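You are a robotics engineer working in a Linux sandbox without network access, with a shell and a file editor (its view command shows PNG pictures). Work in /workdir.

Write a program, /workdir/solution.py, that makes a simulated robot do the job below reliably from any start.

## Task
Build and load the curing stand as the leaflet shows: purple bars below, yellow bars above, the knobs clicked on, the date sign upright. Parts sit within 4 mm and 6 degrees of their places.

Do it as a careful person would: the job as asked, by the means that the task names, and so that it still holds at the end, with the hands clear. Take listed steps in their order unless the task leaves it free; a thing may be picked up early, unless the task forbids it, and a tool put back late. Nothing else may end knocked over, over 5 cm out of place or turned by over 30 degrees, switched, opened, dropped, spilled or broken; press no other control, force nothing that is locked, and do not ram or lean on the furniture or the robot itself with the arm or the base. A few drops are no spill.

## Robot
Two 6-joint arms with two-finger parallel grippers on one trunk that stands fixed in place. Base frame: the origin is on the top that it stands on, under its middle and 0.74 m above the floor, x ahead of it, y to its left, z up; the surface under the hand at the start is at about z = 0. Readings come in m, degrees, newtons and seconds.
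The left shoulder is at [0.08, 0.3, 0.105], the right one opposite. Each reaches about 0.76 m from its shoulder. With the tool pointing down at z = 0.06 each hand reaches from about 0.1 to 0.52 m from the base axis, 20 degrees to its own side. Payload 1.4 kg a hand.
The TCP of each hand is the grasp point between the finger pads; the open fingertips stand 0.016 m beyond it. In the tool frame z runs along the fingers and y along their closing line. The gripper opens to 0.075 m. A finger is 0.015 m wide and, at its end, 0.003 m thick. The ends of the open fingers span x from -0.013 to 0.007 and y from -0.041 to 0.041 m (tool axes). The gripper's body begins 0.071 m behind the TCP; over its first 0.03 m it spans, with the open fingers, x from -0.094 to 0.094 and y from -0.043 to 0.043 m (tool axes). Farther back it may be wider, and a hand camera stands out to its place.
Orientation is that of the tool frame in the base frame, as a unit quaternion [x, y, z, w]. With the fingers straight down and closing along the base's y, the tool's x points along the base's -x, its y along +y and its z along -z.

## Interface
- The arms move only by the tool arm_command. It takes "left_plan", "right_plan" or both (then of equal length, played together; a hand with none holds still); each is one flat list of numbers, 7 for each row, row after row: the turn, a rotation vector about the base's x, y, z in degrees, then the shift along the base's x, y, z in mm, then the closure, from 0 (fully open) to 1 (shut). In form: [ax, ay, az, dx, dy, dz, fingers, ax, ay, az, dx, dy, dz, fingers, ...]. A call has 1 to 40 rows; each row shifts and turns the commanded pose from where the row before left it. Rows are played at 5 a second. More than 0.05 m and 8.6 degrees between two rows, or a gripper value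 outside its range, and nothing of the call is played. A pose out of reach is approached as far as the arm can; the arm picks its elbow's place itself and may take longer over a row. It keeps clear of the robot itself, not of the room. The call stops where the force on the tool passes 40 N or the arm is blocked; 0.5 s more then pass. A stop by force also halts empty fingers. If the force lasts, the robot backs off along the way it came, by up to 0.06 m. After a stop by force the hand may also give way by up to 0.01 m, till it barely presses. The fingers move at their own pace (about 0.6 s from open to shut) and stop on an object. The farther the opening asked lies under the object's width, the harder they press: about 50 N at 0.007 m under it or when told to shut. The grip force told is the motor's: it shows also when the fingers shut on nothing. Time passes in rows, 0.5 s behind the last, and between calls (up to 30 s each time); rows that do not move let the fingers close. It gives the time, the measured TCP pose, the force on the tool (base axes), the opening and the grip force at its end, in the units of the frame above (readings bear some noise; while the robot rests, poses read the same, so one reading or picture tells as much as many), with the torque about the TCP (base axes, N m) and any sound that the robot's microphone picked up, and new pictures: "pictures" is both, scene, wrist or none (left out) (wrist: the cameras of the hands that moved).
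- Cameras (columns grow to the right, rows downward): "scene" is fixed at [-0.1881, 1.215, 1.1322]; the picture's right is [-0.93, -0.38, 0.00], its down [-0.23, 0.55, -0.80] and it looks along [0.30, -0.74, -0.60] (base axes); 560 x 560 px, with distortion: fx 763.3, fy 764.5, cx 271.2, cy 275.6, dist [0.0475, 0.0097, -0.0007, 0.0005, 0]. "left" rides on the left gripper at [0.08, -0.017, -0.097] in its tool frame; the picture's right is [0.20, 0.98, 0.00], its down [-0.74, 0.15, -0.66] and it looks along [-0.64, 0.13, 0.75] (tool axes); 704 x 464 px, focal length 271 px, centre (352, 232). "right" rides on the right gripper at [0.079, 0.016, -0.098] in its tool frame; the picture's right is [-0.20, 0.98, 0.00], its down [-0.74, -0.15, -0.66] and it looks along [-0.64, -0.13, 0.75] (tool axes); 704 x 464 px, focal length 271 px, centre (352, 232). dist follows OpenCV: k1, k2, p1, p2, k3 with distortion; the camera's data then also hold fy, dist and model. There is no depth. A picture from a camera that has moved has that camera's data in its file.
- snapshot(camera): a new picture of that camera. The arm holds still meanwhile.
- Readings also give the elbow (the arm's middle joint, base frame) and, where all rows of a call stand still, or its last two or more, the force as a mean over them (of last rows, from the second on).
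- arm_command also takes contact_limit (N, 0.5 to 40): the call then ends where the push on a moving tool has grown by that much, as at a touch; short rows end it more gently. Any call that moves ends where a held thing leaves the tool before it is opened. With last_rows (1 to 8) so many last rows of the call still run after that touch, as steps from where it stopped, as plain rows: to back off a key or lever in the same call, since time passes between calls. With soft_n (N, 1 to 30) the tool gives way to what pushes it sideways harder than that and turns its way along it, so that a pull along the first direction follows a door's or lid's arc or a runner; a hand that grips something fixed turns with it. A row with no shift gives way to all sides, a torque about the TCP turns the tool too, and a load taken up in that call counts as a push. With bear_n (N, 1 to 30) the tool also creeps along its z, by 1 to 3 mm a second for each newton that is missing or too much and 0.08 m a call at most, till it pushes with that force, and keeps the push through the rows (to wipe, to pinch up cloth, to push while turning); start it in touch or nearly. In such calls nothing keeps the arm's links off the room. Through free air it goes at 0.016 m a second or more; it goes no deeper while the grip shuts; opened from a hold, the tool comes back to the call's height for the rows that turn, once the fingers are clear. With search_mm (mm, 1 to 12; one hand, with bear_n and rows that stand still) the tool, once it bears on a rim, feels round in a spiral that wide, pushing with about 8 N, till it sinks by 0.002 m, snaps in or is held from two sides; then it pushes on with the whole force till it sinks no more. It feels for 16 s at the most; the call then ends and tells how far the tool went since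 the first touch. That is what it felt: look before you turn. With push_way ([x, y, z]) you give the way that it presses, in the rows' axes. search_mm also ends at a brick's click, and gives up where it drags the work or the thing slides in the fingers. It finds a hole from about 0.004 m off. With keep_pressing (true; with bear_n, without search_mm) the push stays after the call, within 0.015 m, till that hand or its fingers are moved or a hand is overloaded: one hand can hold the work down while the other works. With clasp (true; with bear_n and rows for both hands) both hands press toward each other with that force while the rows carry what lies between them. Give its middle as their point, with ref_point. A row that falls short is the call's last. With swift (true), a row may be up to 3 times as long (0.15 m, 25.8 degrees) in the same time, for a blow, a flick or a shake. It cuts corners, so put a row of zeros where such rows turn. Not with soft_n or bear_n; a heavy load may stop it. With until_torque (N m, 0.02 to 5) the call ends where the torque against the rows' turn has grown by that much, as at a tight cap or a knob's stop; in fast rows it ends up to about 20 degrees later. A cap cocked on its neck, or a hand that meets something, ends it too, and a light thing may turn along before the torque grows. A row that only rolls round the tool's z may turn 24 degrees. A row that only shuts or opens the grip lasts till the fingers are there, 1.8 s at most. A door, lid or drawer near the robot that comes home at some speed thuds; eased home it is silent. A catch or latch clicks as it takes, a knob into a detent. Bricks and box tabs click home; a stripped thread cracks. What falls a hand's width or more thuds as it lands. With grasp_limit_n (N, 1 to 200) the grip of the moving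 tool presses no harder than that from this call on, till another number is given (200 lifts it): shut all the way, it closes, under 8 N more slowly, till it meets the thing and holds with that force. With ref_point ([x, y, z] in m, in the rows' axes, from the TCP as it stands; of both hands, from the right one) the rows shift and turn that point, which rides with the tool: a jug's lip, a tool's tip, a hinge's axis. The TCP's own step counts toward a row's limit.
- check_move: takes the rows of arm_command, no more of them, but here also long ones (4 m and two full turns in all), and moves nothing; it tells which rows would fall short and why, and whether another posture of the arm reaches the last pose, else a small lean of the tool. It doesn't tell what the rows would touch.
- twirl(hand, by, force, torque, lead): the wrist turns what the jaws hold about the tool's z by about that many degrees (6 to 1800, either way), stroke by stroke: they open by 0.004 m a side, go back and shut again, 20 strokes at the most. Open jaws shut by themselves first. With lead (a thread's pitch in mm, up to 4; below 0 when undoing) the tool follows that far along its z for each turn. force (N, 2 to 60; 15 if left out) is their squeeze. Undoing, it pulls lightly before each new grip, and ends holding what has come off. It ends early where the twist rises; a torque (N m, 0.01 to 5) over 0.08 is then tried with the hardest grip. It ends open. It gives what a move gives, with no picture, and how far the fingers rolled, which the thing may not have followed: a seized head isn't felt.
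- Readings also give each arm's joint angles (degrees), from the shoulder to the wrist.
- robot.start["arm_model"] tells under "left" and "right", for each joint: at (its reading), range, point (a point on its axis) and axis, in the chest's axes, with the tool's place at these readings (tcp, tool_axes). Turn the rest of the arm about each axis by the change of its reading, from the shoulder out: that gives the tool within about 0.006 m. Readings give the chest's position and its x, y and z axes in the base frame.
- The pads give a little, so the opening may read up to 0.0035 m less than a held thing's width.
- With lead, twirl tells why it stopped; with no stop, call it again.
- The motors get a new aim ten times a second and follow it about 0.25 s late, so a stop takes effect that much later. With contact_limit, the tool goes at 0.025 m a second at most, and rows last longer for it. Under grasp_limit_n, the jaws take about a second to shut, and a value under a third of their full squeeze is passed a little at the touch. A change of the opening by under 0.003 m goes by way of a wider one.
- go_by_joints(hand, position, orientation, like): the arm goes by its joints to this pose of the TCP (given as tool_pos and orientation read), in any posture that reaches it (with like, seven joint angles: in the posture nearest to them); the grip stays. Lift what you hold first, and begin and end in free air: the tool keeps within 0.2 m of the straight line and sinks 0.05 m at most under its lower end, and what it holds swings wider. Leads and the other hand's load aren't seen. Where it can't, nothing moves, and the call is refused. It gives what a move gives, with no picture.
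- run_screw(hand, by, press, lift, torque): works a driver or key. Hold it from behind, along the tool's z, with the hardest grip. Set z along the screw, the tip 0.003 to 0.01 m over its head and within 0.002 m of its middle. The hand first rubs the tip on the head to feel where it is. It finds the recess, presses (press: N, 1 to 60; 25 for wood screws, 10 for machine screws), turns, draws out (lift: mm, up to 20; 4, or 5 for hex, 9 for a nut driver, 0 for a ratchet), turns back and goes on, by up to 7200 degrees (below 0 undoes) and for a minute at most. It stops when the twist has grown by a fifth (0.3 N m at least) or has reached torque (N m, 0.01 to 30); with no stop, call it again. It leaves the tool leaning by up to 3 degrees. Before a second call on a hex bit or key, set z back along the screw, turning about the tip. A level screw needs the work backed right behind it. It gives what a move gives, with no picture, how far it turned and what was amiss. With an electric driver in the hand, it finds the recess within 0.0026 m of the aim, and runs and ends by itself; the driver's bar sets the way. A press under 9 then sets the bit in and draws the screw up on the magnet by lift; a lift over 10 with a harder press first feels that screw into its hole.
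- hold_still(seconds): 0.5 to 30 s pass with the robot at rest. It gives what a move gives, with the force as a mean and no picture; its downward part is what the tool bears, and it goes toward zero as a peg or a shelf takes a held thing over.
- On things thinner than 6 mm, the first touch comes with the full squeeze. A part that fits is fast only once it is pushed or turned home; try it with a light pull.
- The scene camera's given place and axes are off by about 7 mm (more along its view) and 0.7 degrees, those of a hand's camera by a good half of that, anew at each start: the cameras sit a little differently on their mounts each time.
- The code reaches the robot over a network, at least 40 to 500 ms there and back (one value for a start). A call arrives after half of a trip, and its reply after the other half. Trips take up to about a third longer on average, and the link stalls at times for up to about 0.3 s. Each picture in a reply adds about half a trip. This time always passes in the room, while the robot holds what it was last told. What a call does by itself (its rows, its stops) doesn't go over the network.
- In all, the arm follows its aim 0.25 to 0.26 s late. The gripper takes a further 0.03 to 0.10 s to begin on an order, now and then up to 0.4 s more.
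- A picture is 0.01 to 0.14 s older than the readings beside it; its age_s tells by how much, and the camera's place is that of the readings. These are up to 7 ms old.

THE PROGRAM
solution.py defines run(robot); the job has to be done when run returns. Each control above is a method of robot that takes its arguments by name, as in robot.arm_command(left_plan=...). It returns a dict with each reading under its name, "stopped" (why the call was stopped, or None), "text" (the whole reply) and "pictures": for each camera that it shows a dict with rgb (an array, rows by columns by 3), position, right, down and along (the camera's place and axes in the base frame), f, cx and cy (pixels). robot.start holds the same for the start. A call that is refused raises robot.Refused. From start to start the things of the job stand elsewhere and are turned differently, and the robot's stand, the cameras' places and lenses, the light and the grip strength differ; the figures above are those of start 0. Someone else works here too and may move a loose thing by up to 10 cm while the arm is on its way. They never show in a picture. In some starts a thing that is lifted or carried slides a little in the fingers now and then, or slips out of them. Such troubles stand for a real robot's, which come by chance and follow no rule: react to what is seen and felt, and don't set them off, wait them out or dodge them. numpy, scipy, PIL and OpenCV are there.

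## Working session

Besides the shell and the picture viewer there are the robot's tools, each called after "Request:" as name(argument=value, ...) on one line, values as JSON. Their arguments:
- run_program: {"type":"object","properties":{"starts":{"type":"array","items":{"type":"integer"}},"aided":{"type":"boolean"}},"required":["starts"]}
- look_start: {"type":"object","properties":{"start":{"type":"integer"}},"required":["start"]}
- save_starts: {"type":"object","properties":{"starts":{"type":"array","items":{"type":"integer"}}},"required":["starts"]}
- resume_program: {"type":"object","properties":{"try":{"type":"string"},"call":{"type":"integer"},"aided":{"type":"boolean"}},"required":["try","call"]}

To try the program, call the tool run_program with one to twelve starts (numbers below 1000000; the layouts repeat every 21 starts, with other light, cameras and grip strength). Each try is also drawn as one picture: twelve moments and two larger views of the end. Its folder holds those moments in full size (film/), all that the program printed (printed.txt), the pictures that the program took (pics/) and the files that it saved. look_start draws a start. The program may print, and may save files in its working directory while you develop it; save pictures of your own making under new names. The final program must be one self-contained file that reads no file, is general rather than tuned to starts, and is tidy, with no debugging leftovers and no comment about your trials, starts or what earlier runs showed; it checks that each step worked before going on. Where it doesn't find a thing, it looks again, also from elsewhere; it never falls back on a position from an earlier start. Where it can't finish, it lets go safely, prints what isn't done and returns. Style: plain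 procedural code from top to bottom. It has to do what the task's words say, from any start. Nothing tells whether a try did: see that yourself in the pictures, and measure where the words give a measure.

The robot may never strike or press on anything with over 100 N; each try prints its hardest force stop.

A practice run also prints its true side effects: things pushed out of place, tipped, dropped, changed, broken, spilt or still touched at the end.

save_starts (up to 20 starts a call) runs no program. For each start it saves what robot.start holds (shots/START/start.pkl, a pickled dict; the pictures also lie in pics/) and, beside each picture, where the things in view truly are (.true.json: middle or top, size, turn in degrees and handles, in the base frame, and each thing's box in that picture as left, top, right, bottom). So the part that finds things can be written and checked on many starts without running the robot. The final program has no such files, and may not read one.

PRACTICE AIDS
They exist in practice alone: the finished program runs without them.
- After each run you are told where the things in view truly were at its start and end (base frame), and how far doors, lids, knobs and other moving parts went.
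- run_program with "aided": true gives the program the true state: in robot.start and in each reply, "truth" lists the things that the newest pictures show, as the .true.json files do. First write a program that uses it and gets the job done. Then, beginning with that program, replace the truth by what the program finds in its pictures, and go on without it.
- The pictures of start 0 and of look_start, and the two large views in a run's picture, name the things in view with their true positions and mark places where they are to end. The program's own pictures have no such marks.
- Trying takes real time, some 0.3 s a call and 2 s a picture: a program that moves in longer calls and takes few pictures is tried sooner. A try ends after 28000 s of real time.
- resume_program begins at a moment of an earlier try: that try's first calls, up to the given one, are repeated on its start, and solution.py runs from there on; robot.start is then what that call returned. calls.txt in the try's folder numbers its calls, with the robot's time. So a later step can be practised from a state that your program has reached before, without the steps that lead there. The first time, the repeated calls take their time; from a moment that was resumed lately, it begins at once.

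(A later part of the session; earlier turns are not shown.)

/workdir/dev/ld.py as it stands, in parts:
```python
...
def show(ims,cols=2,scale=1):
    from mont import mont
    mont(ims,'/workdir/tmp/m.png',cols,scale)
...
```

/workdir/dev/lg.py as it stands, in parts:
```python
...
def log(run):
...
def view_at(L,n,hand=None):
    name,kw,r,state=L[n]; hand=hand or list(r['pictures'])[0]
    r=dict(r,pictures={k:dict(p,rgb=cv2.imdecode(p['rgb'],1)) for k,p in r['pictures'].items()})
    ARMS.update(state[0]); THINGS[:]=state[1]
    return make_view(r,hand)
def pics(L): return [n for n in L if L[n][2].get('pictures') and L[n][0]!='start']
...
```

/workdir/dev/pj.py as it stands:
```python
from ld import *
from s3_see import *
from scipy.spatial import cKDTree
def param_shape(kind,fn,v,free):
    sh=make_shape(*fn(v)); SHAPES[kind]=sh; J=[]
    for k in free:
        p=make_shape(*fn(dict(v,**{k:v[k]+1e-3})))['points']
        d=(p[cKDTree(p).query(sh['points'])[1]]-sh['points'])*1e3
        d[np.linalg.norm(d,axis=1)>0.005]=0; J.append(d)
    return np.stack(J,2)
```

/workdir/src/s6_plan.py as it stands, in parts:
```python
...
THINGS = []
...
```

```bash
cd /workdir; cat src/s7_move.py src/s8_survey.py src/s9_work.py; cat dev/hook.py dev/build.py dev/lg.py dev/scenes.py dev/t_j.py
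```

```text
from s6_plan import *


# ---------------------------------------------------------------- moving

STIFFNESS = np.radians([80, 80, 80, 10, 10, 10])  # N m for each degree between a joint and its aim
# Friction holds each joint short of its aim; a dying wobble of the aim lets the joints settle on it.
WOBBLE = np.outer([0.9, -0.9, 0.9, -0.9, 0.8, -0.8, 0.7, -0.7, 0.6, -0.6, 0.5, -0.5, 0.4, -0.4, 0.3, -0.3, 0], [1, -1, 1, 1, 1, 1])


def note(reply):
    for hand, arm in ARMS.items():
        arm.update(read=told_joints(reply, hand), width=reply[hand + "_gripper_width"])
    return reply


def joints_now(hand):
    return true_joints(hand, ARMS[hand]["read"])


def tool_now(hand):
    return tool_of(hand, joints_now(hand))


def send(robot, hand, aims, opening=None, picture=False, **options):
    """Plays one row for each of these joint readings, with the jaws told to take that opening."""
    arm = ARMS[hand]
    arm["opening"] = arm["opening"] if opening is None else opening
    poses = tool_of(hand, aims, told=True)
    for first in range(0, len(poses), 40):
        rows = []
        for pose in poses[first:first + 40]:
            step = step_between(arm["command"], pose)
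            rows += [*np.degrees(step[:3]), *(1000 * step[3:]), 1 - arm["opening"] / OPEN]
            arm["command"] = pose
        shots = "wrist" if picture and first + 40 >= len(poses) else "none"
        reply = note(robot.arm_command(**{hand + "_plan": [float(value) for value in rows]}, pictures=shots, **options))
        if reply["stopped"]:
            break
    return reply


def aim_now(hand):
    return joints_of(hand, ARMS[hand]["command"], told=True)


def paced(hand, path, speed=1.0):
    """Aims along a path of true joint angles, slow at both ends."""
    path = np.vstack([aim_now(hand), read_joints(hand, path[1:])])
    tools = tool_of(hand, path, told=True)
    steps = np.array([step_between(A, B) for A, B in zip(tools, tools[1:])])
    cost = np.maximum(np.linalg.norm(steps[:, :3], axis=1) / np.radians(5), np.linalg.norm(steps[:, 3:], axis=1) / 0.028)
    along = np.r_[0, np.cumsum(cost + 1e-6)] / speed
    marks = along[-1] * (1 - np.cos(np.linspace(0, np.pi, int(1.55 * along[-1]) + 3)[1:])) / 2
    return np.array([np.interp(marks, along, column) for column in path.T]).T


def line_to(hand, goal):
    """True joint angles along the straight way from where the tool is to the goal."""
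    start = tool_now(hand)
    step = step_between(start, goal)
    return joints_of(hand, np.array([moved(start, share * step) for share in np.linspace(0, 1, 6)]))


def slide(robot, hand, goal, speed=0.4, **options):
    return send(robot, hand, paced(hand, line_to(hand, goal), speed), **options)


def travel(robot, hand, goal, opening=None, load=None, **options):
    """Takes the arm round the things to these true joint angles; False where there is no way."""
    width = max(ARMS[hand]["width"], opening or 0)
    path = find_path(hand, joints_now(hand), goal, width, obstacles(hand), load)
    return path is not None and not send(robot, hand, paced(hand, path), opening, **options)["stopped"]


def settle(robot, hand, goal, within=0.0008):
    """Brings the tool onto a goal that is close by."""
    wanted = read_joints(hand, joints_of(hand, goal))
    aim = wanted + ARMS[hand]["droop"]
    for _ in range(4):
        reply = send(robot, hand, aim + WOBBLE)
        miss = step_between(tool_now(hand), goal)
        if reply["stopped"] or np.linalg.norm(miss[3:]) < within:
            break
        aim = aim + 0.7 * np.clip(wanted - ARMS[hand]["read"], -1.5, 1.5)
    ARMS[hand]["droop"] = aim - wanted
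    dbg('  settle', _, miss[3:] * 1e3, np.degrees(miss[:3]), 'droop', aim - wanted)
    return reply


def lower(robot, hand, goal, force=0.0):
    """Goes straight to the goal with a slight wobble, and at the end pushes down with that force; gives the height left."""
    path = read_joints(hand, line_to(hand, goal))
    count = 4 + int(np.linalg.norm(step_between(tool_now(hand), goal)[3:]) / 0.002)
    marks = np.minimum(np.arange(1, count + 9) / count, 1) * (len(path) - 1)
    aims = np.array([np.interp(marks, np.arange(len(path)), column) for column in path.T]).T + ARMS[hand]["droop"]
    q = joints_of(hand, goal)
    sink = (goal[Z, 3] - tool_of(hand, q + 0.01 * np.eye(6))[:, Z, 3]) / np.radians(0.01)
    aims += np.outer(ramp(np.arange(len(aims)), count - 1, count + 5), force * sink / STIFFNESS)
    aims[:-1] += np.outer(0.6 * (-1) ** np.arange(len(aims) - 1), WOBBLE[0] / WOBBLE[0, 0])
    reply = send(robot, hand, aims)
    dbg('  lower', force, step_between(goal, tool_now(hand))[3:] * 1e3, np.degrees(step_between(goal, tool_now(hand))[:3]), 'F', np.array(reply[hand + '_ft_force']), reply.get('sound'), [l for l in reply['text'].split('\n') if 'sound' in l or 'heard' in l])
    return tool_now(hand)[Z, 3] - goal[Z, 3]


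def relax(robot, hand, opening=None):
    """Takes the push off by aiming at where the arm is; then sets the jaws."""
    aim, read = aim_now(hand), ARMS[hand]["read"]
    send(robot, hand, np.linspace(aim, read, 3 + int(np.abs(aim - read).max() / 3))[1:])
    if opening is not None:
        send(robot, hand, [read] * 2, opening)
    ARMS[hand]["droop"] = np.zeros(6)


def look(robot, hand):
    return make_view(send(robot, hand, [aim_now(hand)], picture=True), hand)
from s7_move import *


# ---------------------------------------------------------------- the survey

# Joint readings from which a hand camera overlooks its side of the table, and the jaws' opening for each.
SURVEY = [([-19, -26, 81, 80, 120, -73], OPEN), ([-27, -7, 105, 74, 132, -101], 0), ([-98, -20, 86, 73, 84, 97], 0),
          ([-88, -13, 110, 77, 56, 104], 0), ([-18, -10, 97, 77, 55, 104], 0), ([12, -2, 100, 78, 57, 94], 0),
          ([45, -15, 97, 76, 90, 0], OPEN), ([55, -12, 100, 76, 118, -95], 0)]
WANTED = {"purple": 4, "base": 1, "deck": 1, "full rack": 1, "yellow": 4, "knob": 4, "holder": 1}


def swing_to(robot, hand, read, opening=None):
    """Moves high over the table, straight to these joint readings."""
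    return send(robot, hand, paced(hand, densify(hand, [joints_now(hand), true_joints(hand, np.array(read, float))])), opening)


def raise_hands(robot):
    """Draws both hands straight up from between the things and parks them."""
    note(robot.start)
    for hand, arm in ARMS.items():
        start = told_tool(robot.start, hand)
        arm.update(command=start, opening=OPEN, droop=np.zeros(6), mount=inv(start) @ told_camera(robot.start["pictures"][hand]))
        x, y, _ = start[:3, 3] - FOOT[hand][:3, 3]
        outward = turn(Z, np.degrees(np.arctan2(y, x)))
        poses = [shift(*start[:2, 3], z) @ outward @ turn(Y, -lean) @ inv(outward) @ DOWN for z, lean in ((0.15, 6), (0.18, 13), (0.21, 20))]
        send(robot, hand, paced(hand, true_joints(hand, joints_of(hand, np.array([start] + poses), told=True)), 0.6))
        swing_to(robot, hand, PARKED)


def survey(robot):
    """Looks over the table with both hands, calibrates the arms on the pictures and finds all things."""
    views = []
    for hand in SIDE:
        for read, opening in SURVEY:
            swing_to(robot, hand, read, opening)
            views.append(look(robot, hand))
        swing_to(robot, hand, PARKED, OPEN)
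        calibrate_mount(hand, views)
    for view in views:
        place_view(view)
    pairs = calibrate_by_features(views)
    known = find(views, "leaflet", 2, [], where=leaflet_line(pairs))[0]
    marks = []
    for kind, count in WANTED.items():
        marks += [thing for thing in find(views, kind, count, known + marks)[0] if thing["match"] > 0.45]
        if kind in ("deck", "yellow"):
            calibrate_by_things(views, marks, pairs)
            for thing in marks:
                fit(views, thing, spread(0.01, 2, 4, 0.01), marks)
    calibrate_by_things(views, marks, pairs)
    known += [dict(kind="trunk", T=np.eye(4))] + [dict(kind="pedestal", T=arm["foot"]) for arm in ARMS.values()]
    THINGS[:] = known + [single for thing in marks for single in contents(thing)]
    CLUTTER[:] = map_clutter(views, THINGS)
from s8_survey import *


# ---------------------------------------------------------------- taking and placing

def up(T, height):
    return shift(0, 0, height) @ T


def park(robot, hand):
    if np.abs(aim_now(hand) - PARKED).max() > 3:
        travel(robot, hand, true_joints(hand, PARKED))


def see_stand(view, kind):
    """Fits the part of the stand that the next parts go on, and moves all that is built along with it."""
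    anchor = the(kind)
    before = anchor["T"]
    seen = dict(anchor)
    fit([view], seen, spread(0.15, 1.0, 2.5, 0.7), [thing for thing in THINGS if thing is not anchor])
    dbg('  stand', kind, '%.2f %d' % (seen['match'], seen['shown']), step_between(before, seen['T'])[3:] * 1e3, np.degrees(step_between(before, seen['T'])[:3]), 'doubt', seen['doubt'][3:] * 1e3)
    if seen["match"] > 0.45:
        for thing in THINGS:
            if thing["kind"] == "base" or "place" in thing:
                thing["T"] = seen["T"] @ inv(before) @ thing["T"]
    return seen["match"] > 0.45


def see_load(view, thing, grip):
    """Fits the held thing, which can only have slid or turned between the pads; gives its new grip."""
    back = inv(view["tool"])
    others = [dict(other, T=back @ other["T"]) for other in THINGS if other is not thing]
    held = dict(thing, T=grip)
    fit([dict(view, tool=np.eye(4), C=back @ view["C"])], held, np.r_[np.radians([0.5, 2.5, 0.5]), 0.003, 0.0007, 0.003], others)
    dbg('  load', '%.2f %d' % (held['match'], held['shown']), step_between(grip, held['T'])[3:] * 1e3, np.degrees(step_between(grip, held['T'])[:3]), 'doubt', held['doubt'][3:] * 1e3)
    thing.update(T=view["tool"] @ held["T"], match=held["match"])
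    return held["T"]


def holds(hand, width):
    return -0.0045 < ARMS[hand]["width"] - width < 0.002


def widest_opening(hand, tool, width, things):
    q = joints_of(hand, up(tool, RISE * np.array([0.1, 0.5, 1])))
    openings = np.minimum(width + np.array([0.06, 0.04, 0.03, 0.02, 0.014]), OPEN)
    return openings[np.argmax([min(clearance(hand, q, opening, things).min(), 0.007) for opening in openings])]


def take(robot, move):
    """Looks at the thing from close by, grips it and lifts it; gives its pose in the hand, or None."""
    hand, thing, tool = move["hand"], move["thing"], move["take"]
    width = PARTS[thing["kind"]]["widths"][move["grip"]]
    opening = widest_opening(hand, tool, width, obstacles(hand, thing))
    if not travel(robot, hand, joints_of(hand, up(tool, RISE)), opening):
        return None
    before = thing["T"]
    fit([look(robot, hand)], thing, spread(0.15, 2, 3, 0.4), THINGS)
    dbg('  target', 'open %.0f' % (opening * 1e3), '%.2f %d' % (thing['match'], thing['shown']), step_between(before, thing['T'])[3:] * 1e3, np.degrees(step_between(before, thing['T'])[:3]), 'doubt', thing['doubt'][3:] * 1e3)
    if thing["match"] < 0.45:
        thing["lost"] = True
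        return None
    tool = thing["T"] @ inv(before) @ tool
    slide(robot, hand, up(tool, 0.003))
    settle(robot, hand, tool, 0.001)
    send(robot, hand, [aim_now(hand)] * 3, 0)
    dbg('  shut', ARMS[hand]['width'], step_between(tool, tool_now(hand))[3:] * 1e3)
    if not holds(hand, width):
        relax(robot, hand, opening)
        slide(robot, hand, up(tool, RISE))
        thing["lost"] = True
        return None
    planned = inv(PARTS[thing["kind"]]["grips"][move["grip"]])
    grip = shift(*(inv(tool_now(hand)) @ tool)[:3, 3] * [1, 0, 1]) @ planned
    lower(robot, hand, up(tool, PARTS[thing["kind"]]["entry"] + 0.006))
    slide(robot, hand, up(tool, RISE))
    return grip


def put(robot, move, grip):
    """Carries the held thing over its place, lines it up by the pictures, lowers it and lets go."""
    hand, thing, kind = move["hand"], move["thing"], move["thing"]["kind"]
    width, entry, anchor = PARTS[kind]["widths"][move["grip"]], PARTS[kind]["entry"], PARTS[kind]["anchor"]
    seat = inv(the(anchor)["T"]) @ move["put"] @ inv(PARTS[kind]["grips"][move["grip"]])
    THINGS[:] = [other for other in THINGS if other is not thing]
    arrived = travel(robot, hand, joints_of(hand, up(move["put"], RISE)), load=(kind, grip))
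    THINGS.append(thing)
    for attempt in range(6):
        view = look(robot, hand)
        grip = see_load(view, thing, grip)
        see_stand(view, anchor)
        goal = the(anchor)["T"] @ seat @ inv(grip)
        miss = step_between(thing["T"], the(anchor)["T"] @ seat)
        dbg('  miss', miss[3:] * 1e3, np.degrees(miss[:3]))
        if attempt == 0 or np.linalg.norm(miss[3:5]) > 0.0008:
            if attempt == 0:
                slide(robot, hand, up(goal, entry + 0.007))
            settle(robot, hand, up(goal, entry + 0.004))
        if attempt > 0:
            if lower(robot, hand, goal, 4) < 0.003:
                break
            relax(robot, hand)
            slide(robot, hand, up(goal, entry + 0.007))
            settle(robot, hand, up(goal, entry + 0.004))
    relax(robot, hand, min(width + 0.014, OPEN))
    slide(robot, hand, up(goal, RISE))
    thing.update(T=the(anchor)["T"] @ seat, place=move["place"])
    view = look(robot, hand)
    see_stand(view, anchor)
    seen = dict(thing)
    fit([view], seen, spread(1.5, 1.5, 2, 2), [other for other in THINGS if other is not thing])
    dbg('  check', '%.2f %d' % (seen['match'], seen['shown']), step_between(thing['T'], seen['T'])[3:] * 1e3, np.degrees(step_between(thing['T'], seen['T'])[:3]), 'doubt', seen['doubt'][3:] * 1e3)


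def go_on(robot):
    for kind in list(PARTS)[:1]:
        for _ in range(6):
            things = [thing for thing in THINGS if thing["kind"] == kind]
            loose = [thing for thing in things if "place" not in thing and "lost" not in thing]
            places = set(range(len(PARTS[kind]["places"]))) - {thing.get("place") for thing in things}
            move = plan_move(loose, places) if loose and places else None
            if move is None:
                break
            checkpoint()
            dbg(kind, move['hand'], 'grip', move['grip'], 'place', move['place'], '%.1f' % move['rating'], move['thing']['T'][:2, 3])
            for hand in SIDE:
                if hand != move["hand"]:
                    park(robot, hand)
            grip = take(robot, move)
            if grip is not None:
                put(robot, move, grip)
    checkpoint()


def run(robot):
    raise_hands(robot)
    survey(robot)
    go_on(robot)


# ======== development only
import pickle as _pk, time as _tm, os as _os, traceback as _tb
np.set_printoptions(precision=2, suppress=True, linewidth=200)
class _Logged:
    def __init__(s, robot, n=0):
        s._r, s.n, s.start, s.Refused = robot, n, robot.start, robot.Refused
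        s.f = open('log.pk', 'wb'); s._put('start', {}, robot.start)
    def _put(s, name, kw, r):
        q = dict(r)
        if q.get('pictures'):
            q['pictures'] = {k: dict(p, rgb=cv2.imencode('.png', np.asarray(p['rgb']))[1]) for k, p in q['pictures'].items()}
        state = (dict((h, dict(a)) for h, a in ARMS.items()), [dict(t) for t in THINGS]) if q.get('pictures') else None
        _pk.dump((s.n, name, kw, q, state), s.f); s.f.flush()
    def __getattr__(s, name):
        def call(**kw):
            try: r = getattr(s._r, name)(**kw)
            except s.Refused as e: print('REFUSED', name, e); raise
            s.n += 1; s._put(name, kw, r); CALL[0] = s.n
            if r.get('stopped'): print('  [%d] stopped: %s' % (s.n, r['stopped']))
            return r
        return call
CALL = [0]
def dbg(*a): print('[%d]' % CALL[0], *a)
def checkpoint(): _pk.dump((ARMS, THINGS, CLUTTER.astype(np.float32), CALIBRATION), open('cp%03d.pk' % CALL[0], 'wb'))
def restore(robot):
    run_, n = open('/workdir/dev/resume.txt').read().split()
    a, t, c, cal = _pk.load(open('/workdir/runs/%s/cp%03d.pk' % (run_, int(n)), 'rb'))
    ARMS.update(a); THINGS[:] = t; CLUTTER[:] = c; CALIBRATION[:] = cal; robot.n = CALL[0] = int(n)
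_run = run
def run(robot):
    t0 = _tm.time(); robot = _Logged(robot)
    try:
        if robot.start['t'] > 1: restore(robot); go_on(robot)
        else: _run(robot)
    except Exception: print(_tb.format_exc())
    print('real %.0f s, cpu %.0f s' % (_tm.time() - t0, _tm.process_time()))
import sys,glob,re
extra=[a for a in sys.argv[1:] if a.endswith('.py')]
text=''
for f in sorted(glob.glob('/workdir/src/s*.py'))+extra:
    s=re.sub(r'^from s\d\w*_\w+ import \*\n','',open(f).read(),flags=re.M)
    if 'final' in sys.argv: s=re.sub(r'^ *(dbg|checkpoint)\(.*\n','',s,flags=re.M)
    text+=s
if 'final' not in sys.argv: text+=open('/workdir/dev/hook.py').read()
open('/workdir/solution.py','w').write(text); compile(text,'s','exec'); print(text.count('\n'),'lines')
from ld import *
from s6_plan import *
def runs(n): return sorted(glob.glob('/workdir/runs/%03d_*'%n))
def log(run):
    if isinstance(run,int): run=runs(run)[0]
    elif '/' not in run: run='/workdir/runs/'+run
    out={}
    with open(run+'/log.pk','rb') as f:
        while True:
            try: n,name,kw,r,state=pickle.load(f)
            except EOFError: break
            out[n]=(name,kw,r,state)
    return out
def view_at(L,n,hand=None):
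    name,kw,r,state=L[n]; hand=hand or list(r['pictures'])[0]
    r=dict(r,pictures={k:dict(p,rgb=cv2.imdecode(p['rgb'],1)) for k,p in r['pictures'].items()})
    ARMS.update(state[0]); THINGS[:]=state[1]
    return make_view(r,hand)
def pics(L): return [n for n in L if L[n][2].get('pictures') and L[n][0]!='start']
def commands(L,h):
    T=told_tool(L[min(L)][2],h); out={}
    for n in L:
        for row in np.reshape(L[n][1].get(h+'_plan',[]),(-1,7)): T=moved(T,np.r_[np.radians(row[:3]),row[3:6]/1e3])
        out[n]=T
    return out
def torque(r,h):
    q=told_joints(r,h); A=tool_of(h,q,True); J=np.array([step_between(A,B) for B in tool_of(h,q+.01*np.eye(6),True)])/np.radians(.01)
    return J@np.r_[r[h+'_ft_torque'],r[h+'_ft_force']]
from top import *
from s6_plan import *
import json
def truth_scene(n):
    out={}
    for f in glob.glob(f'/workdir/shots/{n}/pics/*.true.json'):
        for t in json.load(open(f))['things']:
            k=KIND[t['name']]; c=t['centre']; z={'purple':.0296,'yellow':.0296,'post':.006,'sign':.008}.get(k,0)
            out[(k,round(c[0],2),round(c[1],2))]=dict(kind=k,T=shift(c[0],c[1],z)@turn(2,t['yaw'])@shift(0,0.0145*(k=='base'),0))
    A=list(out.values()); of=lambda k:[t for t in A if t['kind']==k]
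    for s in of('sign'): A.append(dict(kind='holder',T=s['T']@shift(0,0,-.008)))
    P=of('post')
    if len(P)==4:
        c=np.mean([t['T'][:3,3] for t in P],0); d=P[0]['T'][:3,3]-P[1]['T'][:3,3]; A.append(dict(kind='rack',T=shift(c[0],c[1],0)@turn(Z,np.degrees(np.arctan2(d[1],d[0])))))
    d=of('deck')[0]['T']; A.append(dict(kind='leaflet',T=shift(d[0,3]+.072,d[1,3]+.2,0)@turn(Y,30)))
    return A+[dict(kind='trunk',T=np.eye(4))]+[dict(kind='pedestal',T=FOOT[h]) for h in SIDE]
def set_scene(n):
    if isinstance(n,str): load_cal(n); A,C=pickle.load(open(f'../runs/{n}/scene.pkl','rb'))
    else:
        A,C=truth_scene(n),1
        for h in SIDE: ARMS[h].update(foot=FOOT[h]@turn(Y,-1),offsets=np.zeros(6))
    for t in A:
        if t['kind']=='sign' and t['T'][0,1]<0: t['T']=t['T']@turn(Z,180)
    THINGS[:]=A; CLUTTER[:]=C
from scenes import *
import time
for n in SURV+[6,7,9,10]+list(range(12,20)):
    set_scene(n); t0=time.time(); base=[t for t in THINGS if t['kind']=='base'][0]; msg=[]
    for kind,places in PLACES.items():
        loose=[t for t in THINGS if t['kind']==kind]; goals=[base['T']@p for p in places]; part=PARTS[kind]; sc=[]
        while goals:
            if not loose: THINGS.append(dict(kind=kind,T=goals.pop())); continue
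            A=np.array([[rate_picks(h,t,(0,-15,15,-25,25,-35,35) if kind in('purple','yellow') else (0,))[0] for h in SIDE] for t in loose])
            B=np.array([[rate_grips(h,kind,g,obstacles(h)).max(0) for h in SIDE] for g in goals])
            S=np.minimum(A[:,None],B[None]); i,j,h,g=np.unravel_index(S.argmax(),S.shape)
            if S.max()<0: sc.append('X[%s|%s %s]'%(''.join('LR'[k] for k in(0,1) if A[i,k].max()>0),''.join('LR'[k] for k in(0,1) if B[j,k].max()>0),loose[i]['T'][:2,3]))
            elif S.max()<2.8: sc.append('%.1f'%S.max())
            loose.pop(i)['T']=goals.pop(j)
        if sc: msg.append(kind+' '+' '.join(sc))
    print(n,base['T'][:2,3],'%.0fs'%(time.time()-t0),'; '.join(msg))
```

View /workdir/start0/pics/000_scene.png

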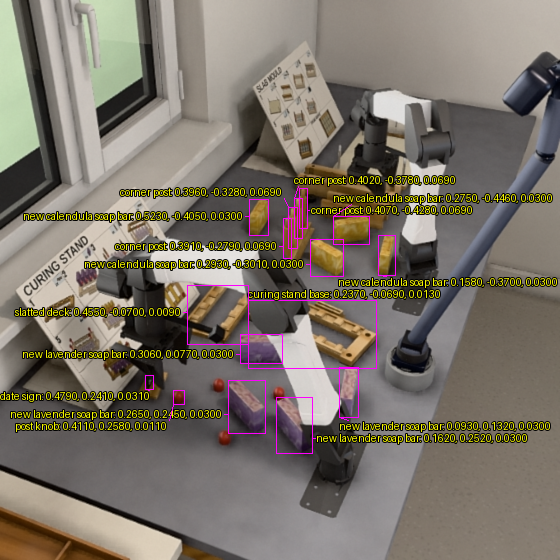

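```bash
cd /workdir; cat dev/resume.txt; ls runs/009_start37 | head -30; cat dev/ld.py dev/pf.py dev/mont.py dev/top.py
```

```text
008_start37 46
calls.txt
cp046.pk
cp065.pk
cp087.pk
cp109.pk
cp132.pk
film
film.png
log.pk
pics
printed.txt
solution.py
import sys,pickle,glob; sys.path.insert(0,'/workdir/src')
import numpy as np
np.set_printoptions(precision=2,suppress=True,linewidth=200)
def replies(run):
    return [(h,r) for h,T,r,prev in pickle.load(open(f'/workdir/runs/{run}/log.pkl','rb')) if h in r.get('pictures',{})]
SURV=['006_start2']+sorted(f.split('/')[-1] for f in glob.glob('/workdir/runs/007_*') if glob.glob(f+'/log.pkl'))
import cv2
def init(R):
    import s1_arm as a, s4_cal as c
    c.CALIBRATION[:]=0
    for hand in a.SIDE:
        r=[r for h,r in R if h==hand][0]
        a.ARMS[hand]=dict(foot=a.FOOT[hand]@a.turn(1,-1),offsets=np.zeros(6),mount=a.inv(a.told_tool(r,hand))@a.told_camera(r['pictures'][hand]))
def draw(v,things,others=None,scale=2,crop=None,extra=()):
    import s3_see as s
    im=cv2.resize(np.clip(v['image'],0,255).astype(np.uint8)[:,:,::-1],None,fx=scale,fy=scale,interpolation=cv2.INTER_CUBIC); U=[]
    for t in things:
        uv=s.seen_edges(v,t,others if others is not None else list(things)+s.hand_parts(v))['uv']; U.append(uv)
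        for p in uv: cv2.circle(im,tuple((((p+.5)*scale-.5)*16).astype(int)),10,(255,0,0) if t['kind'] not in('purple',) else (0,255,0),-1,cv2.LINE_AA,4)
    if crop=='auto':
        a=np.vstack(U); crop=np.r_[np.maximum(a.min(0)-14,0),a.max(0)+14] if len(a) else [0,0,50,50]
    if crop is not None:
        c=(np.array(crop)*scale).astype(int); im=im[c[1]:c[3],c[0]:c[2]]
    return im
def show(ims,cols=2,scale=1):
    from mont import mont
    mont(ims,'/workdir/tmp/m.png',cols,scale)
KIND={'curing stand base':'base','slatted deck':'deck','corner post':'post','new lavender soap bar':'purple','new calendula soap bar':'yellow','date sign':'sign','post knob':'knob'}
def truth_things(R):
    import s1_arm as a
    out={}
    for h,r in R:
        for t in r.get('truth') or []:
            k=KIND[t['name']]; c=t['centre']
            z={'purple':.03,'yellow':.03,'post':.006,'sign':.008}.get(k,0)
            out[(k,round(c[0],2),round(c[1],2))]=dict(kind=k,T=a.shift(c[0],c[1],z)@a.turn(2,t['yaw'])@a.shift(0,0.0145*(k=='base'),0))
    return list(out.values())

def save_cal(run,extra=None):
    import s1_arm as a
    pickle.dump((dict(a.ARMS),None,extra),open(f'/workdir/runs/{run}/cal.pkl','wb'))
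def load_cal(run):
    import s1_arm as a
    arms,T,extra=pickle.load(open(f'/workdir/runs/{run}/cal.pkl','rb')); a.ARMS.update(arms)
    return extra
from pj import *
def pfit(kind,fn,P,inst,widths,free=None,sig=spread(.001,3,8,.001)):
    free=free or list(P); n=len(free)
    for it,width in enumerate(widths):
        PJ=param_shape(kind,fn,P,free); N=n+6*len(inst)
        H=np.diag(np.r_[np.ones(n)*(.3 if it>1 else 1e6),np.tile(sig**-2,len(inst))]); g=np.zeros(N)
        for j,(V,t,O) in enumerate(inst):
            for v,e in edges_in(V,t,O):
                off,w=edge_offsets(v,e,width); w=w*min(1,150/len(w))/(.6*width)**2
                A=np.zeros((len(w),N)); A[:,n+6*j:n+6*j+6]=e['J']; A[:,:n]=np.einsum('ni,nij->nj',e['J'][:,3:]@t['T'][:3,:3],PJ[e['index']])
                H+=A.T@(A*w[:,None]); g+=A.T@(w*off)
        x=np.linalg.solve(H,g)
        for k,d in zip(free,x): P[k]+=d
        for j,(V,t,O) in enumerate(inst): t['T']=moved(t['T'],x[n+6*j:n+6*j+6])
    print({k:round(float(v),1) for k,v in P.items()})
def zoom(v,T,O=None,w=560,h=420):
    im=draw(v,T,O,scale=4,crop='auto'); f=min(w/im.shape[1],h/im.shape[0]); return cv2.resize(im,None,fx=f,fy=f,interpolation=cv2.INTER_AREA)
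import sys,cv2,numpy as np
def mont(files,out,cols=2,scale=1.0,rot=True,crop=None):
    ims=[]
    for f in files:
        im=cv2.imread(f) if isinstance(f,str) else f
        if crop: im=im[crop[1]:crop[3],crop[0]:crop[2]]
        if rot: im=im[::-1,::-1]
        if scale!=1: im=cv2.resize(im,None,fx=scale,fy=scale,interpolation=cv2.INTER_CUBIC if scale>1 else cv2.INTER_AREA)
        im=np.ascontiguousarray(im)
        if isinstance(f,str): cv2.putText(im,f.split('/')[-1][:-4],(4,14),0,0.5,(0,255,255),1)
        ims.append(im)
    h=max(i.shape[0] for i in ims); w=max(i.shape[1] for i in ims)
    rows=(len(ims)+cols-1)//cols
    M=np.zeros((h*rows,w*cols,3),np.uint8)
    for k,im in enumerate(ims): M[h*(k//cols):h*(k//cols)+im.shape[0],w*(k%cols):w*(k%cols)+im.shape[1]]=im
    cv2.imwrite(out,M)
if __name__=='__main__':
    import glob
    run=glob.glob(f'/workdir/runs/{int(sys.argv[1]):03d}_*')[0]
    cols=int(sys.argv[2]); scale=float(sys.argv[3])
    files=[f for n in sys.argv[4:] for f in sorted(glob.glob(f'{run}/pics/{int(n):03d}_*.png'))]
    mont(files,'/workdir/tmp/m.png',cols,scale,rot=not any('scene' in f for f in files))
from ld import *
from s5_find import *
COL=dict(purple=(200,60,160),yellow=(0,220,255),knob=(0,0,255),sign=(255,255,255),leaflet=(200,200,200))
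def topview(things,clutter=None,k=700,label=''):
    im=np.zeros((int(.8*k),int(1.5*k),3),np.uint8)+40
    px=lambda p:np.c_[(.75-p[:,1])*k,(.72-p[:,0])*k]
    if clutter is not None:
        for p in px(GROUND[clutter<0]).astype(int): cv2.circle(im,tuple(p),2,(30,70,110),-1)
    for t in sorted(things,key=lambda t:t['T'][2,3]):
        if t['kind']=='parked arm': continue
        for c in SHAPES[t['kind']]['solids']:
            cv2.polylines(im,[cv2.convexHull(px(apply(t['T'],c)).astype(np.int32))],True,COL.get(t['kind'],(80,160,220)),1)
    cv2.putText(im,label,(5,20),0,.7,(255,255,255),1)
    return im[::-1,::-1]
```

```bash
cd /workdir; sed -i 's/for kind in list(PARTS)\[:1\]:/for kind in list(PARTS)[1:2]:/' src/s9_work.py; echo "009_start37 132" > dev/resume.txt; cd dev; python build.py
```

```text
1217 lines
```

Request:
resume_program(try="009_start37", call=132)

```text
start 37: the program ran to its end; ended at 857 s after 126 calls; force stops 0; side effects: none; picture: runs/010_start37/film.png
truly, at the start (base frame, m): curing stand base middle [0.307, 0.086, 0.013], turned -91.0 degrees; slatted deck middle [0.456, 0.069, 0.009], turned -87.0 degrees; corner post middle [0.393, -0.132, 0.069], turned -97.0 degrees; corner post middle [0.387, -0.182, 0.069], turned -97.0 degrees; corner post middle [0.382, -0.231, 0.069], turned -97.0 degrees; corner post middle [0.376, -0.281, 0.069], turned -97.0 degrees; new lavender soap bar middle [0.139, 0.157, 0.03], turned -62.0 degrees; new lavender soap bar middle [0.267, 0.282, 0.03], turned -5.0 degrees; new lavender soap bar middle [0.459, 0.475, 0.03], turned -105.0 degrees; new lavender soap bar middle [0.147, 0.449, 0.03], turned 28.0 degrees; new calendula soap bar middle [0.272, -0.153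, 0.03], turned -11.0 degrees; new calendula soap bar middle [0.12, -0.026, 0.03], turned -31.0 degrees; new calendula soap bar middle [0.552, -0.239, 0.03], turned 4.0 degrees; new calendula soap bar middle [0.166, -0.251, 0.03], turned 118.0 degrees; date sign middle [0.341, 0.378, 0.031], turned -54.0 degrees; post knob middle [0.463, 0.258, 0.011], turned 118.0 degrees
truly, at the end (base frame, m): curing stand base middle [0.307, 0.086, 0.013], turned -91.0 degrees; slatted deck middle [0.456, 0.069, 0.009], turned -87.0 degrees; corner post middle [0.279, -0.035, 0.069], turned -91.0 degrees; corner post middle [0.36, -0.037, 0.069], turned -109.0 degrees; corner post middle [0.364, 0.208, 0.069], turned -30.0 degrees; corner post middle [0.283, 0.209, 0.069], turned -31.0 degrees; new lavender soap bar middle [0.322, 0.11, 0.05], turned -1.0 degrees; new lavender soap bar middle [0.324, 0.158, 0.05], turned 0.0 degrees; new lavender soap bar middle [0.321, 0.014, 0.05], turned 179.0 degrees; new lavender soap bar middle [0.321, 0.063, 0.05], turned -1.0 degrees; new calendula soap bar middle [0.272, -0.153, 0.03], turned -11.0 degrees; new calendula soap bar middle [0.552, -0.239, 0.03], turned 4.0 degrees; new calendula soap bar middle [0.166, -0.251, 0.03], turned 118.0 degrees; date sign middle [0.341, 0.378, 0.031], turned -54.0 degrees; post knob middle [0.463, 0.258, 0.011], turned 118.0 degrees; post knob middle [0.332, 0.471, 0.011], turned -167.0 degrees
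 0.25  0.71 -1.84] [-0.16  0.03 -0.11] droop [-0.14  0.1  -0.5   0.06 -0.19  0.07]
[207]   lower 4 [-0.3   2.56 14.25] [ 1.73 -0.53 -0.06] F [-1.5 -2.1  6.6] None []
[213]   settle 3 [-0.14 -0.09 -2.35] [-0.1  -0.11  0.03] droop [-0.13  0.1  -0.83  0.43 -0.13 -0.12]
[214]   load 0.94 107 [-0.05 -0.14 -0.02] [ 0.07 -0.13 -0.07] doubt [0.13 0.07 0.13]
[214]   stand base 0.95 38 [ 0.53 -0.89  0.7 ] [ 0.05 -0.03 -0.03] doubt [0.47 0.4  0.34]
[214]   miss [  0.48  -1.07 -21.41] [-0.14 -0.   -0.01]
[218]   settle 3 [ 0.17 -0.3   0.72] [ 0.09 -0.1  -0.1 ] droop [-0.1   0.16 -1.15  0.48 -0.12 -0.04]
[219]   lower 4 [-0.14  3.91 13.45] [ 1.53 -0.59  0.21] F [-0.7 -2.4  4.9] None []
[225]   settle 3 [-0.4   0.43 -1.05] [-0.06  0.05  0.02] droop [-0.13  0.18 -0.52  0.12 -0.21  0.13]
[226]   load 0.94 107 [-0.09 -0.    0.04] [-0.01  0.18 -0.  ] doubt [0.12 0.07 0.12]
[226]   stand base 0.90 39 [ 0.21 -0.03 -0.31] [-0.09 -0.03 -0.04] doubt [0.45 0.42 0.5 ]
[226]   miss [  0.16   0.06 -21.19] [ 0.02 -0.04 -0.03]
[227]   lower 4 [-0.91 -0.77  1.19] [ 0.18  0.18 -0.  ] F [-0.8 -2.2  3.7] None []
[231]   stand base 0.90 19 [-0.86  0.18  0.1 ] [-0.02 -0.    0.24] doubt [0.29 0.13 0.28]
[231]   check 0.92 116 [-0.49 -1.02  2.94] [-0.42  0.4   0.19] doubt [0.25 0.46 0.16]
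[231] post right grip 4 place 1 11.6 [ 0.37 -0.23]
[233]   target open 75 0.88 110 [-2.75 -4.22 -0.76] [ 0.04 -0.06 -0.15] doubt [0.48 0.1  0.18]
[237]   settle 2 [-0.52 -0.39 -0.66] [0.23 0.33 0.15] droop [ 0.32  0.12 -0.43  0.2   0.4   0.45]
[238]   shut 0.0186 [0.83 0.3  0.86]
[239]   lower 0.0 [-1.34  0.19 -1.02] [-0.09  0.3  -0.25] F [0.4 0.3 0.2] None []
[243]   load 0.94 109 [-0.46  0.02 -0.65] [ 0.08 -1.44 -0.05] doubt [0.11 0.07 0.13]
[243]   stand base 0.00 0 [0. 0. 0.] [0. 0. 0.] doubt [2.5 2.5 0.7]
[243]   miss [  1.47   3.31 -51.29] [-1.9   1.18 -0.07]
[248]   settle 3 [1.38 3.3  3.38] [ 0.92 -0.51  0.07] droop [-0.17  1.41 -3.56  2.15 -0.17  0.16]
[249]   load 0.96 69 [-1.27 -0.06  0.78] [-0.01  0.25  0.04] doubt [0.72 0.13 0.58]
[249]   stand base 0.00 0 [0. 0. 0.] [0. 0. 0.] doubt [2.5 2.5 0.7]
[249]   miss [  1.54   3.28 -16.83] [ 1.11 -0.59  0.03]
[253]   settle 3 [-0.11  0.82  3.32] [ 0.09 -0.03  0.19] droop [-0.17  1.58 -4.17  2.3  -0.28  0.07]
[254]   lower 4 [-0.11  0.9   1.61] [0.01 0.2  0.04] F [0.8 1.9 5.4] None []
[258]   stand base 0.00 0 [0. 0. 0.] [0. 0. 0.] doubt [2.5 2.5 0.7]
[258]   check 0.95 102 [-1.09  0.85  2.7 ] [0.58 0.13 0.05] doubt [0.43 0.8  0.2 ]
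real 604 s, cpu 5 s
```

```bash
cd /workdir; cat runs/010_start37/printed.txt | cut -c1-170; ls runs/010_start37/pics
```

```text
[132] post right grip 1 place 2 11.9 [ 0.38 -0.13]
[135]   target open 75 0.95 113 [0.18 1.17 0.42] [ 0.11  0.12 -0.62] doubt [0.29 0.2  0.27]
[137]   settle 0 [0.1  0.5  0.66] [ 0.19  0.12 -0.1 ] droop [0. 0. 0. 0. 0. 0.]
[138]   shut 0.0186 [-0.2  -0.31 -0.66]
[139]   lower 0.0 [-1.23 -0.   -1.64] [0.03 0.22 0.32] F [ 0.6  0.5 -0.2] None []
[142]   load 0.89 99 [ 0.79  0.01 -0.47] [-0.04  0.33  0.03] doubt [0.17 0.08 0.25]
[142]   stand base 0.79 506 [0.89 0.79 1.01] [ 0.01  0.01 -0.15] doubt [0.1  0.14 0.23]
[142]   miss [  1.6    2.74 -41.04] [ 0.86 -0.94 -0.27]
[146]   settle 2 [ 0.2  -0.24  0.24] [-0.18 -0.04 -0.17] droop [-0.08 -0.2  -0.19  0.15 -0.04 -0.01]
[147]   load 0.90 99 [ 0.22  0.09 -0.41] [-0.02 -0.21  0.02] doubt [0.13 0.08 0.26]
[147]   stand base 0.80 505 [ 0.9  -0.47  0.12] [ 0.03 -0.04 -0.1 ] doubt [0.1  0.13 0.2 ]
[147]   miss [  0.84  -0.37 -20.12] [-0.32  0.02 -0.21]
[148]   settle 0 [ 0.45 -0.08  0.03] [-0.03 -0.08 -0.09] droop [-0.08 -0.2  -0.19  0.15 -0.04 -0.01]
[149]   lower 4 [-1.04 -0.33 14.84] [ 1.39 -0.66  0.22] F [ 0.9  0.2 12. ] None []
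[153]   settle 1 [ 0.35 -0.18 -0.07] [ 0.08 -0.05  0.07] droop [-0.1  -0.11 -0.29  0.27  0.02  0.02]
[154]   load 0.90 99 [-0.    0.01 -0.05] [-0.02 -0.05  0.01] doubt [0.13 0.08 0.26]
[154]   stand base 0.80 506 [-0.24  0.19 -0.06] [-0.01 -0.01  0.02] doubt [0.1  0.13 0.2 ]
[154]   miss [  0.12   0.11 -20.16] [ 0.02 -0.04  0.09]
[155]   lower 4 [-0.83 -0.76  1.96] [-0.25 -0.07 -0.01] F [-0.5 -1.1  5. ] None []
[159]   stand base 0.79 516 [-0.11 -0.2  -0.17] [-0.06 -0.02  0.07] doubt [0.1  0.13 0.22]
[159]   check 0.96 123 [-0.5  -0.83  2.75] [-0.08  0.06 -0.11] doubt [0.16 0.14 0.37]
[159] post right grip 1 place 0 11.9 [ 0.37 -0.18]
[161]   target open 75 0.96 113 [-1.31 -0.87  0.33] [ 0.23  0.16 -0.7 ] doubt [0.28 0.2  0.27]
[166]   settle 3 [-0.02  0.24 -0.35] [0.08 0.04 0.12] droop [-0.22 -0.04 -0.51  0.52 -0.17 -0.2 ]
[167]   shut 0.0186 [ 0.02 -0.05  0.24]
[168]   lower 0.0 [-1.2  -0.95 -0.64] [-0.1   0.33 -0.16] F [ 1.9  0.8 -0.4] None []
[171]   load 0.84 99 [-0.5   0.66 -0.62] [-0.4   0.11  0.09] doubt [0.15 0.07 0.21]
[171]   stand base 0.90 202 [-0.93  0.35  0.08] [0.08 0.06 0.14] doubt [0.06 0.08 0.15]
[171]   miss [  0.24  -0.34 -45.72] [-0.61 -0.28 -0.35]
[176]   settle 3 [ 0.06 -0.42  0.43] [-0.06 -0.02 -0.09] droop [-0.22 -0.03 -0.68  0.3  -0.16 -0.18]
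[177]   load 0.89 99 [ 0.22 -0.28  0.33] [0.11 0.4  0.01] doubt [0.14 0.08 0.25]
[177]   stand base 0.90 159 [ 1.45 -0.57 -0.07] [ 0.06  0.05 -0.19] doubt [0.06 0.07 0.15]
[177]   miss [  1.05  -0.9  -19.44] [ 0.29 -0.26 -0.24]
[181]   settle 3 [0.78 0.4  0.16] [-0.02 -0.11 -0.16] droop [-0.12  0.03 -0.89  0.59 -0.02 -0.16]
[182]   lower 4 [-1.02 -0.17  1.48] [-0.17  0.3   0.25] F [-1.5  0.4  2.7] None []
[186]   stand base 0.96 194 [-0.28  0.19 -0.34] [-0.01 -0.01 -0.03] doubt [0.06 0.08 0.16]
[186]   check 0.94 123 [-1.25 -0.55  2.4 ] [-0.18  0.41 -0.04] doubt [0.2  0.12 0.4 ]
[186] post right grip 4 place 3 11.7 [ 0.36 -0.28]
[188]   target open 50 0.86 110 [-0.7  -2.25 -0.88] [ 0.04 -0.04 -0.05] doubt [0.46 0.1  0.16]
[191]   settle 1 [-0.15 -0.06  0.64] [ 0.1   0.06 -0.06] droop [-0.23 -0.   -0.28  0.14 -0.21 -0.18]
[192]   shut 0.0186 [ 0.16 -0.31 -0.63]
[193]   lower 0.0 [-1.64 -0.67 -2.38] [-0.1   0.3   0.04] F [-0.6  0.  -1.6] None []
[198]   load 0.93 107 [-0.8   0.15 -0.66] [-0.08 -0.64  0.01] doubt [0.14 0.07 0.14]
[198]   stand base 0.92 24 [-0.15 -1.17 -0.19] [-0.03  0.01 -0.34] doubt [0.69 0.51 0.42]
[198]   miss [  2.87  -0.64 -49.25] [-0.77  0.82 -0.51]
[201]   settle 1 [0.42 0.36 0.56] [ 0.11 -0.06  0.01] droop [-0.19  0.05 -0.44  0.26 -0.32 -0.1 ]
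[202]   load 0.94 107 [0.02 0.01 0.05] [-0.01  0.1  -0.  ] doubt [0.13 0.07 0.13]
[202]   stand base 0.91 45 [-0.61  1.49 -0.16] [-0.08 -0.03  0.22] doubt [0.41 0.38 0.46]
[202]   miss [ -0.38   1.99 -19.56] [ 0.2  -0.26  0.27]
[206]   settle 3 [ 0.25  0.71 -1.84] [-0.16  0.03 -0.11] droop [-0.14  0.1  -0.5   0.06 -0.19  0.07]
[207]   lower 4 [-0.3   2.56 14.25] [ 1.73 -0.53 -0.06] F [-1.5 -2.1  6.6] None []
[213]   settle 3 [-0.14 -0.09 -2.35] [-0.1  -0.11  0.03] droop [-0.13  0.1  -0.83  0.43 -0.13 -0.12]
[214]   load 0.94 107 [-0.05 -0.14 -0.02] [ 0.07 -0.13 -0.07] doubt [0.13 0.07 0.13]
[214]   stand base 0.95 38 [ 0.53 -0.89  0.7 ] [ 0.05 -0.03 -0.03] doubt [0.47 0.4  0.34]
[214]   miss [  0.48  -1.07 -21.41] [-0.14 -0.   -0.01]
[218]   settle 3 [ 0.17 -0.3   0.72] [ 0.09 -0.1  -0.1 ] droop [-0.1   0.16 -1.15  0.48 -0.12 -0.04]
[219]   lower 4 [-0.14  3.91 13.45] [ 1.53 -0.59  0.21] F [-0.7 -2.4  4.9] None []
[225]   settle 3 [-0.4   0.43 -1.05] [-0.06  0.05  0.02] droop [-0.13  0.18 -0.52  0.12 -0.21  0.13]
[226]   load 0.94 107 [-0.09 -0.    0.04] [-0.01  0.18 -0.  ] doubt [0.12 0.07 0.12]
[226]   stand base 0.90 39 [ 0.21 -0.03 -0.31] [-0.09 -0.03 -0.04] doubt [0.45 0.42 0.5 ]
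[226]   miss [  0.16   0.06 -21.19] [ 0.02 -0.04 -0.03]
[227]   lower 4 [-0.91 -0.77  1.19] [ 0.18  0.18 -0.  ] F [-0.8 -2.2  3.7] None []
[231]   stand base 0.90 19 [-0.86  0.18  0.1 ] [-0.02 -0.    0.24] doubt [0.29 0.13 0.28]
[231]   check 0.92 116 [-0.49 -1.02  2.94] [-0.42  0.4   0.19] doubt [0.25 0.46 0.16]
[231] post right grip 4 place 1 11.6 [ 0.37 -0.23]
[233]   target open 75 0.88 110 [-2.75 -4.22 -0.76] [ 0.04 -0.06 -0.15] doubt [0.48 0.1  0.18]
[237]   settle 2 [-0.52 -0.39 -0.66] [0.23 0.33 0.15] droop [ 0.32  0.12 -0.43  0.2   0.4   0.45]
[238]   shut 0.0186 [0.83 0.3  0.86]
[239]   lower 0.0 [-1.34  0.19 -1.02] [-0.09  0.3  -0.25] F [0.4 0.3 0.2] None []
[243]   load 0.94 109 [-0.46  0.02 -0.65] [ 0.08 -1.44 -0.05] doubt [0.11 0.07 0.13]
[243]   stand base 0.00 0 [0. 0. 0.] [0. 0. 0.] doubt [2.5 2.5 0.7]
[243]   miss [  1.47   3.31 -51.29] [-1.9   1.18 -0.07]
[248]   settle 3 [1.38 3.3  3.38] [ 0.92 -0.51  0.07] droop [-0.17  1.41 -3.56  2.15 -0.17  0.16]
[249]   load 0.96 69 [-1.27 -0.06  0.78] [-0.01  0.25  0.04] doubt [0.72 0.13 0.58]
[249]   stand base 0.00 0 [0. 0. 0.] [0. 0. 0.] doubt [2.5 2.5 0.7]
[249]   miss [  1.54   3.28 -16.83] [ 1.11 -0.59  0.03]
[253]   settle 3 [-0.11  0.82  3.32] [ 0.09 -0.03  0.19] droop [-0.17  1.58 -4.17  2.3  -0.28  0.07]
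[254]   lower 4 [-0.11  0.9   1.61] [0.01 0.2  0.04] F [0.8 1.9 5.4] None []
[258]   stand base 0.00 0 [0. 0. 0.] [0. 0. 0.] doubt [2.5 2.5 0.7]
[258]   check 0.95 102 [-1.09  0.85  2.7 ] [0.58 0.13 0.05] doubt [0.43 0.8  0.2 ]
real 604 s, cpu 5 s
171_left.json
171_left.png
175_right.json
175_right.png
182_right.json
182_right.png
188_right.json
188_right.png
196_right.json
196_right.png
201_right.json
201_right.png
203_right.json
203_right.png
214_right.json
214_right.png
221_right.json
221_right.png
231_right.json
231_right.png
233_right.json
233_right.png
244_right.json
244_right.png
248_right.json
248_right.png
261_right.json
261_right.png
274_right.json
274_right.png
280_right.json
280_right.png
282_right.json
282_right.png
293_right.json
293_right.png
299_right.json
299_right.png
309_right.json
309_right.png
```

View /workdir/runs/010_start37/film.png

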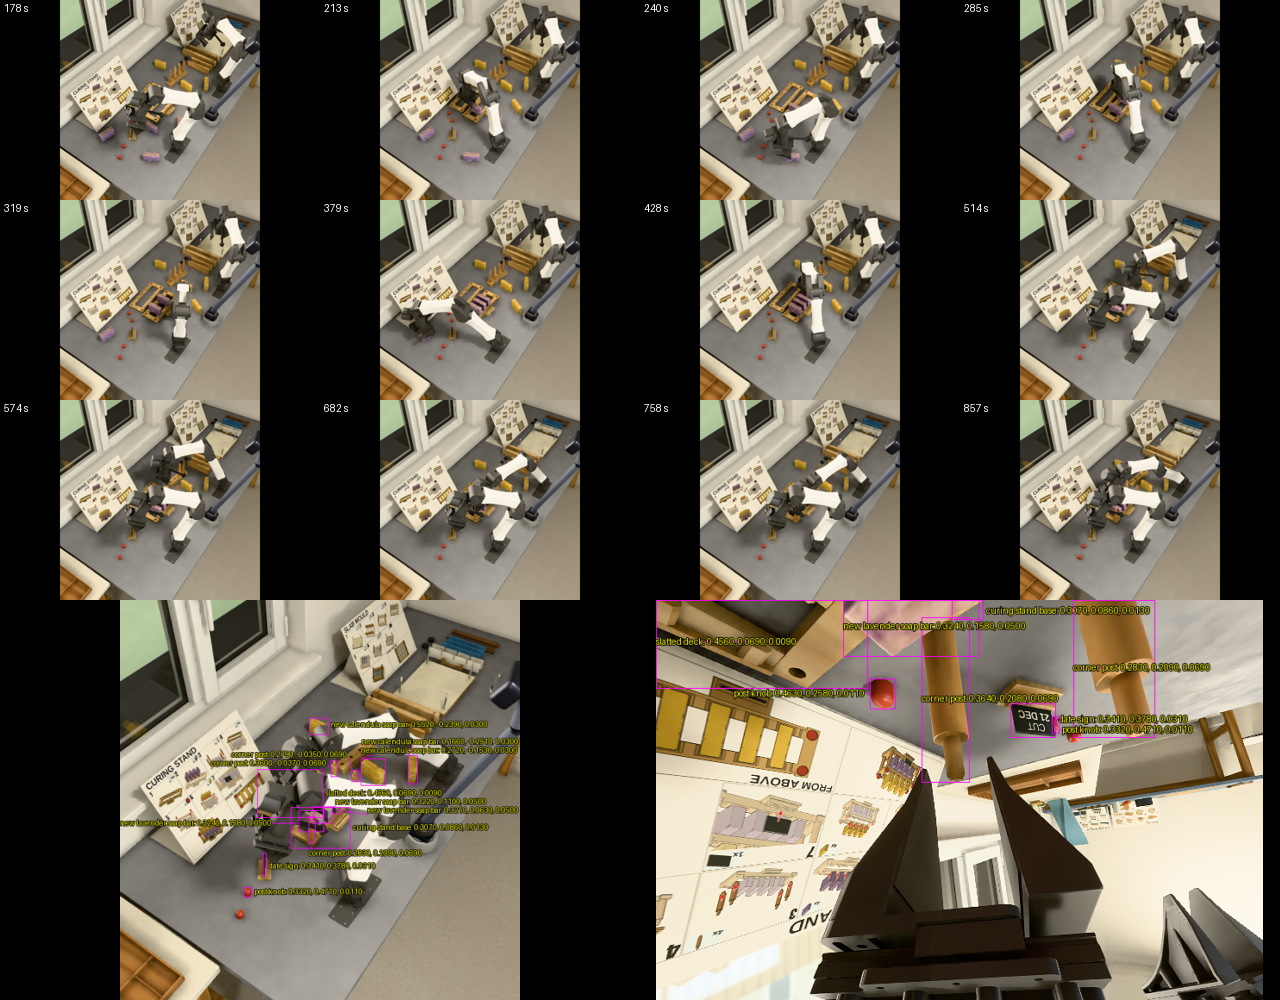

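```bash
cd /workdir/dev; cat pj.py; cat > u1.py <<'E'
from lg import *
from pf import *
L=log(10)
ims=[]
for n in (147,177,202,249):
    v=view_at(L,n); t=THINGS[-1]
    # state is before the fit; refit
    t=dict(t); 
    nxt=[m for m in pics(L) if m>n][0]
    print(n,t['kind'],t['T'][:3,3])
    im=np.clip(v['image'],0,255).astype(np.uint8)[:,:,::-1]
    ims.append(im)
show(ims,2,1.0)
E
python u1.py
```

```text
from ld import *
from s3_see import *
from scipy.spatial import cKDTree
def param_shape(kind,fn,v,free):
    sh=make_shape(*fn(v)); SHAPES[kind]=sh; J=[]
    for k in free:
        p=make_shape(*fn(dict(v,**{k:v[k]+1e-3})))['points']
        d=(p[cKDTree(p).query(sh['points'])[1]]-sh['points'])*1e3
        d[np.linalg.norm(d,axis=1)>0.005]=0; J.append(d)
    return np.stack(J,2)
147 post [ 0.26 -0.03  0.05]
177 post [ 0.35 -0.03  0.05]
202 post [0.26 0.21 0.05]
249 post [0.35 0.21 0.06]
```

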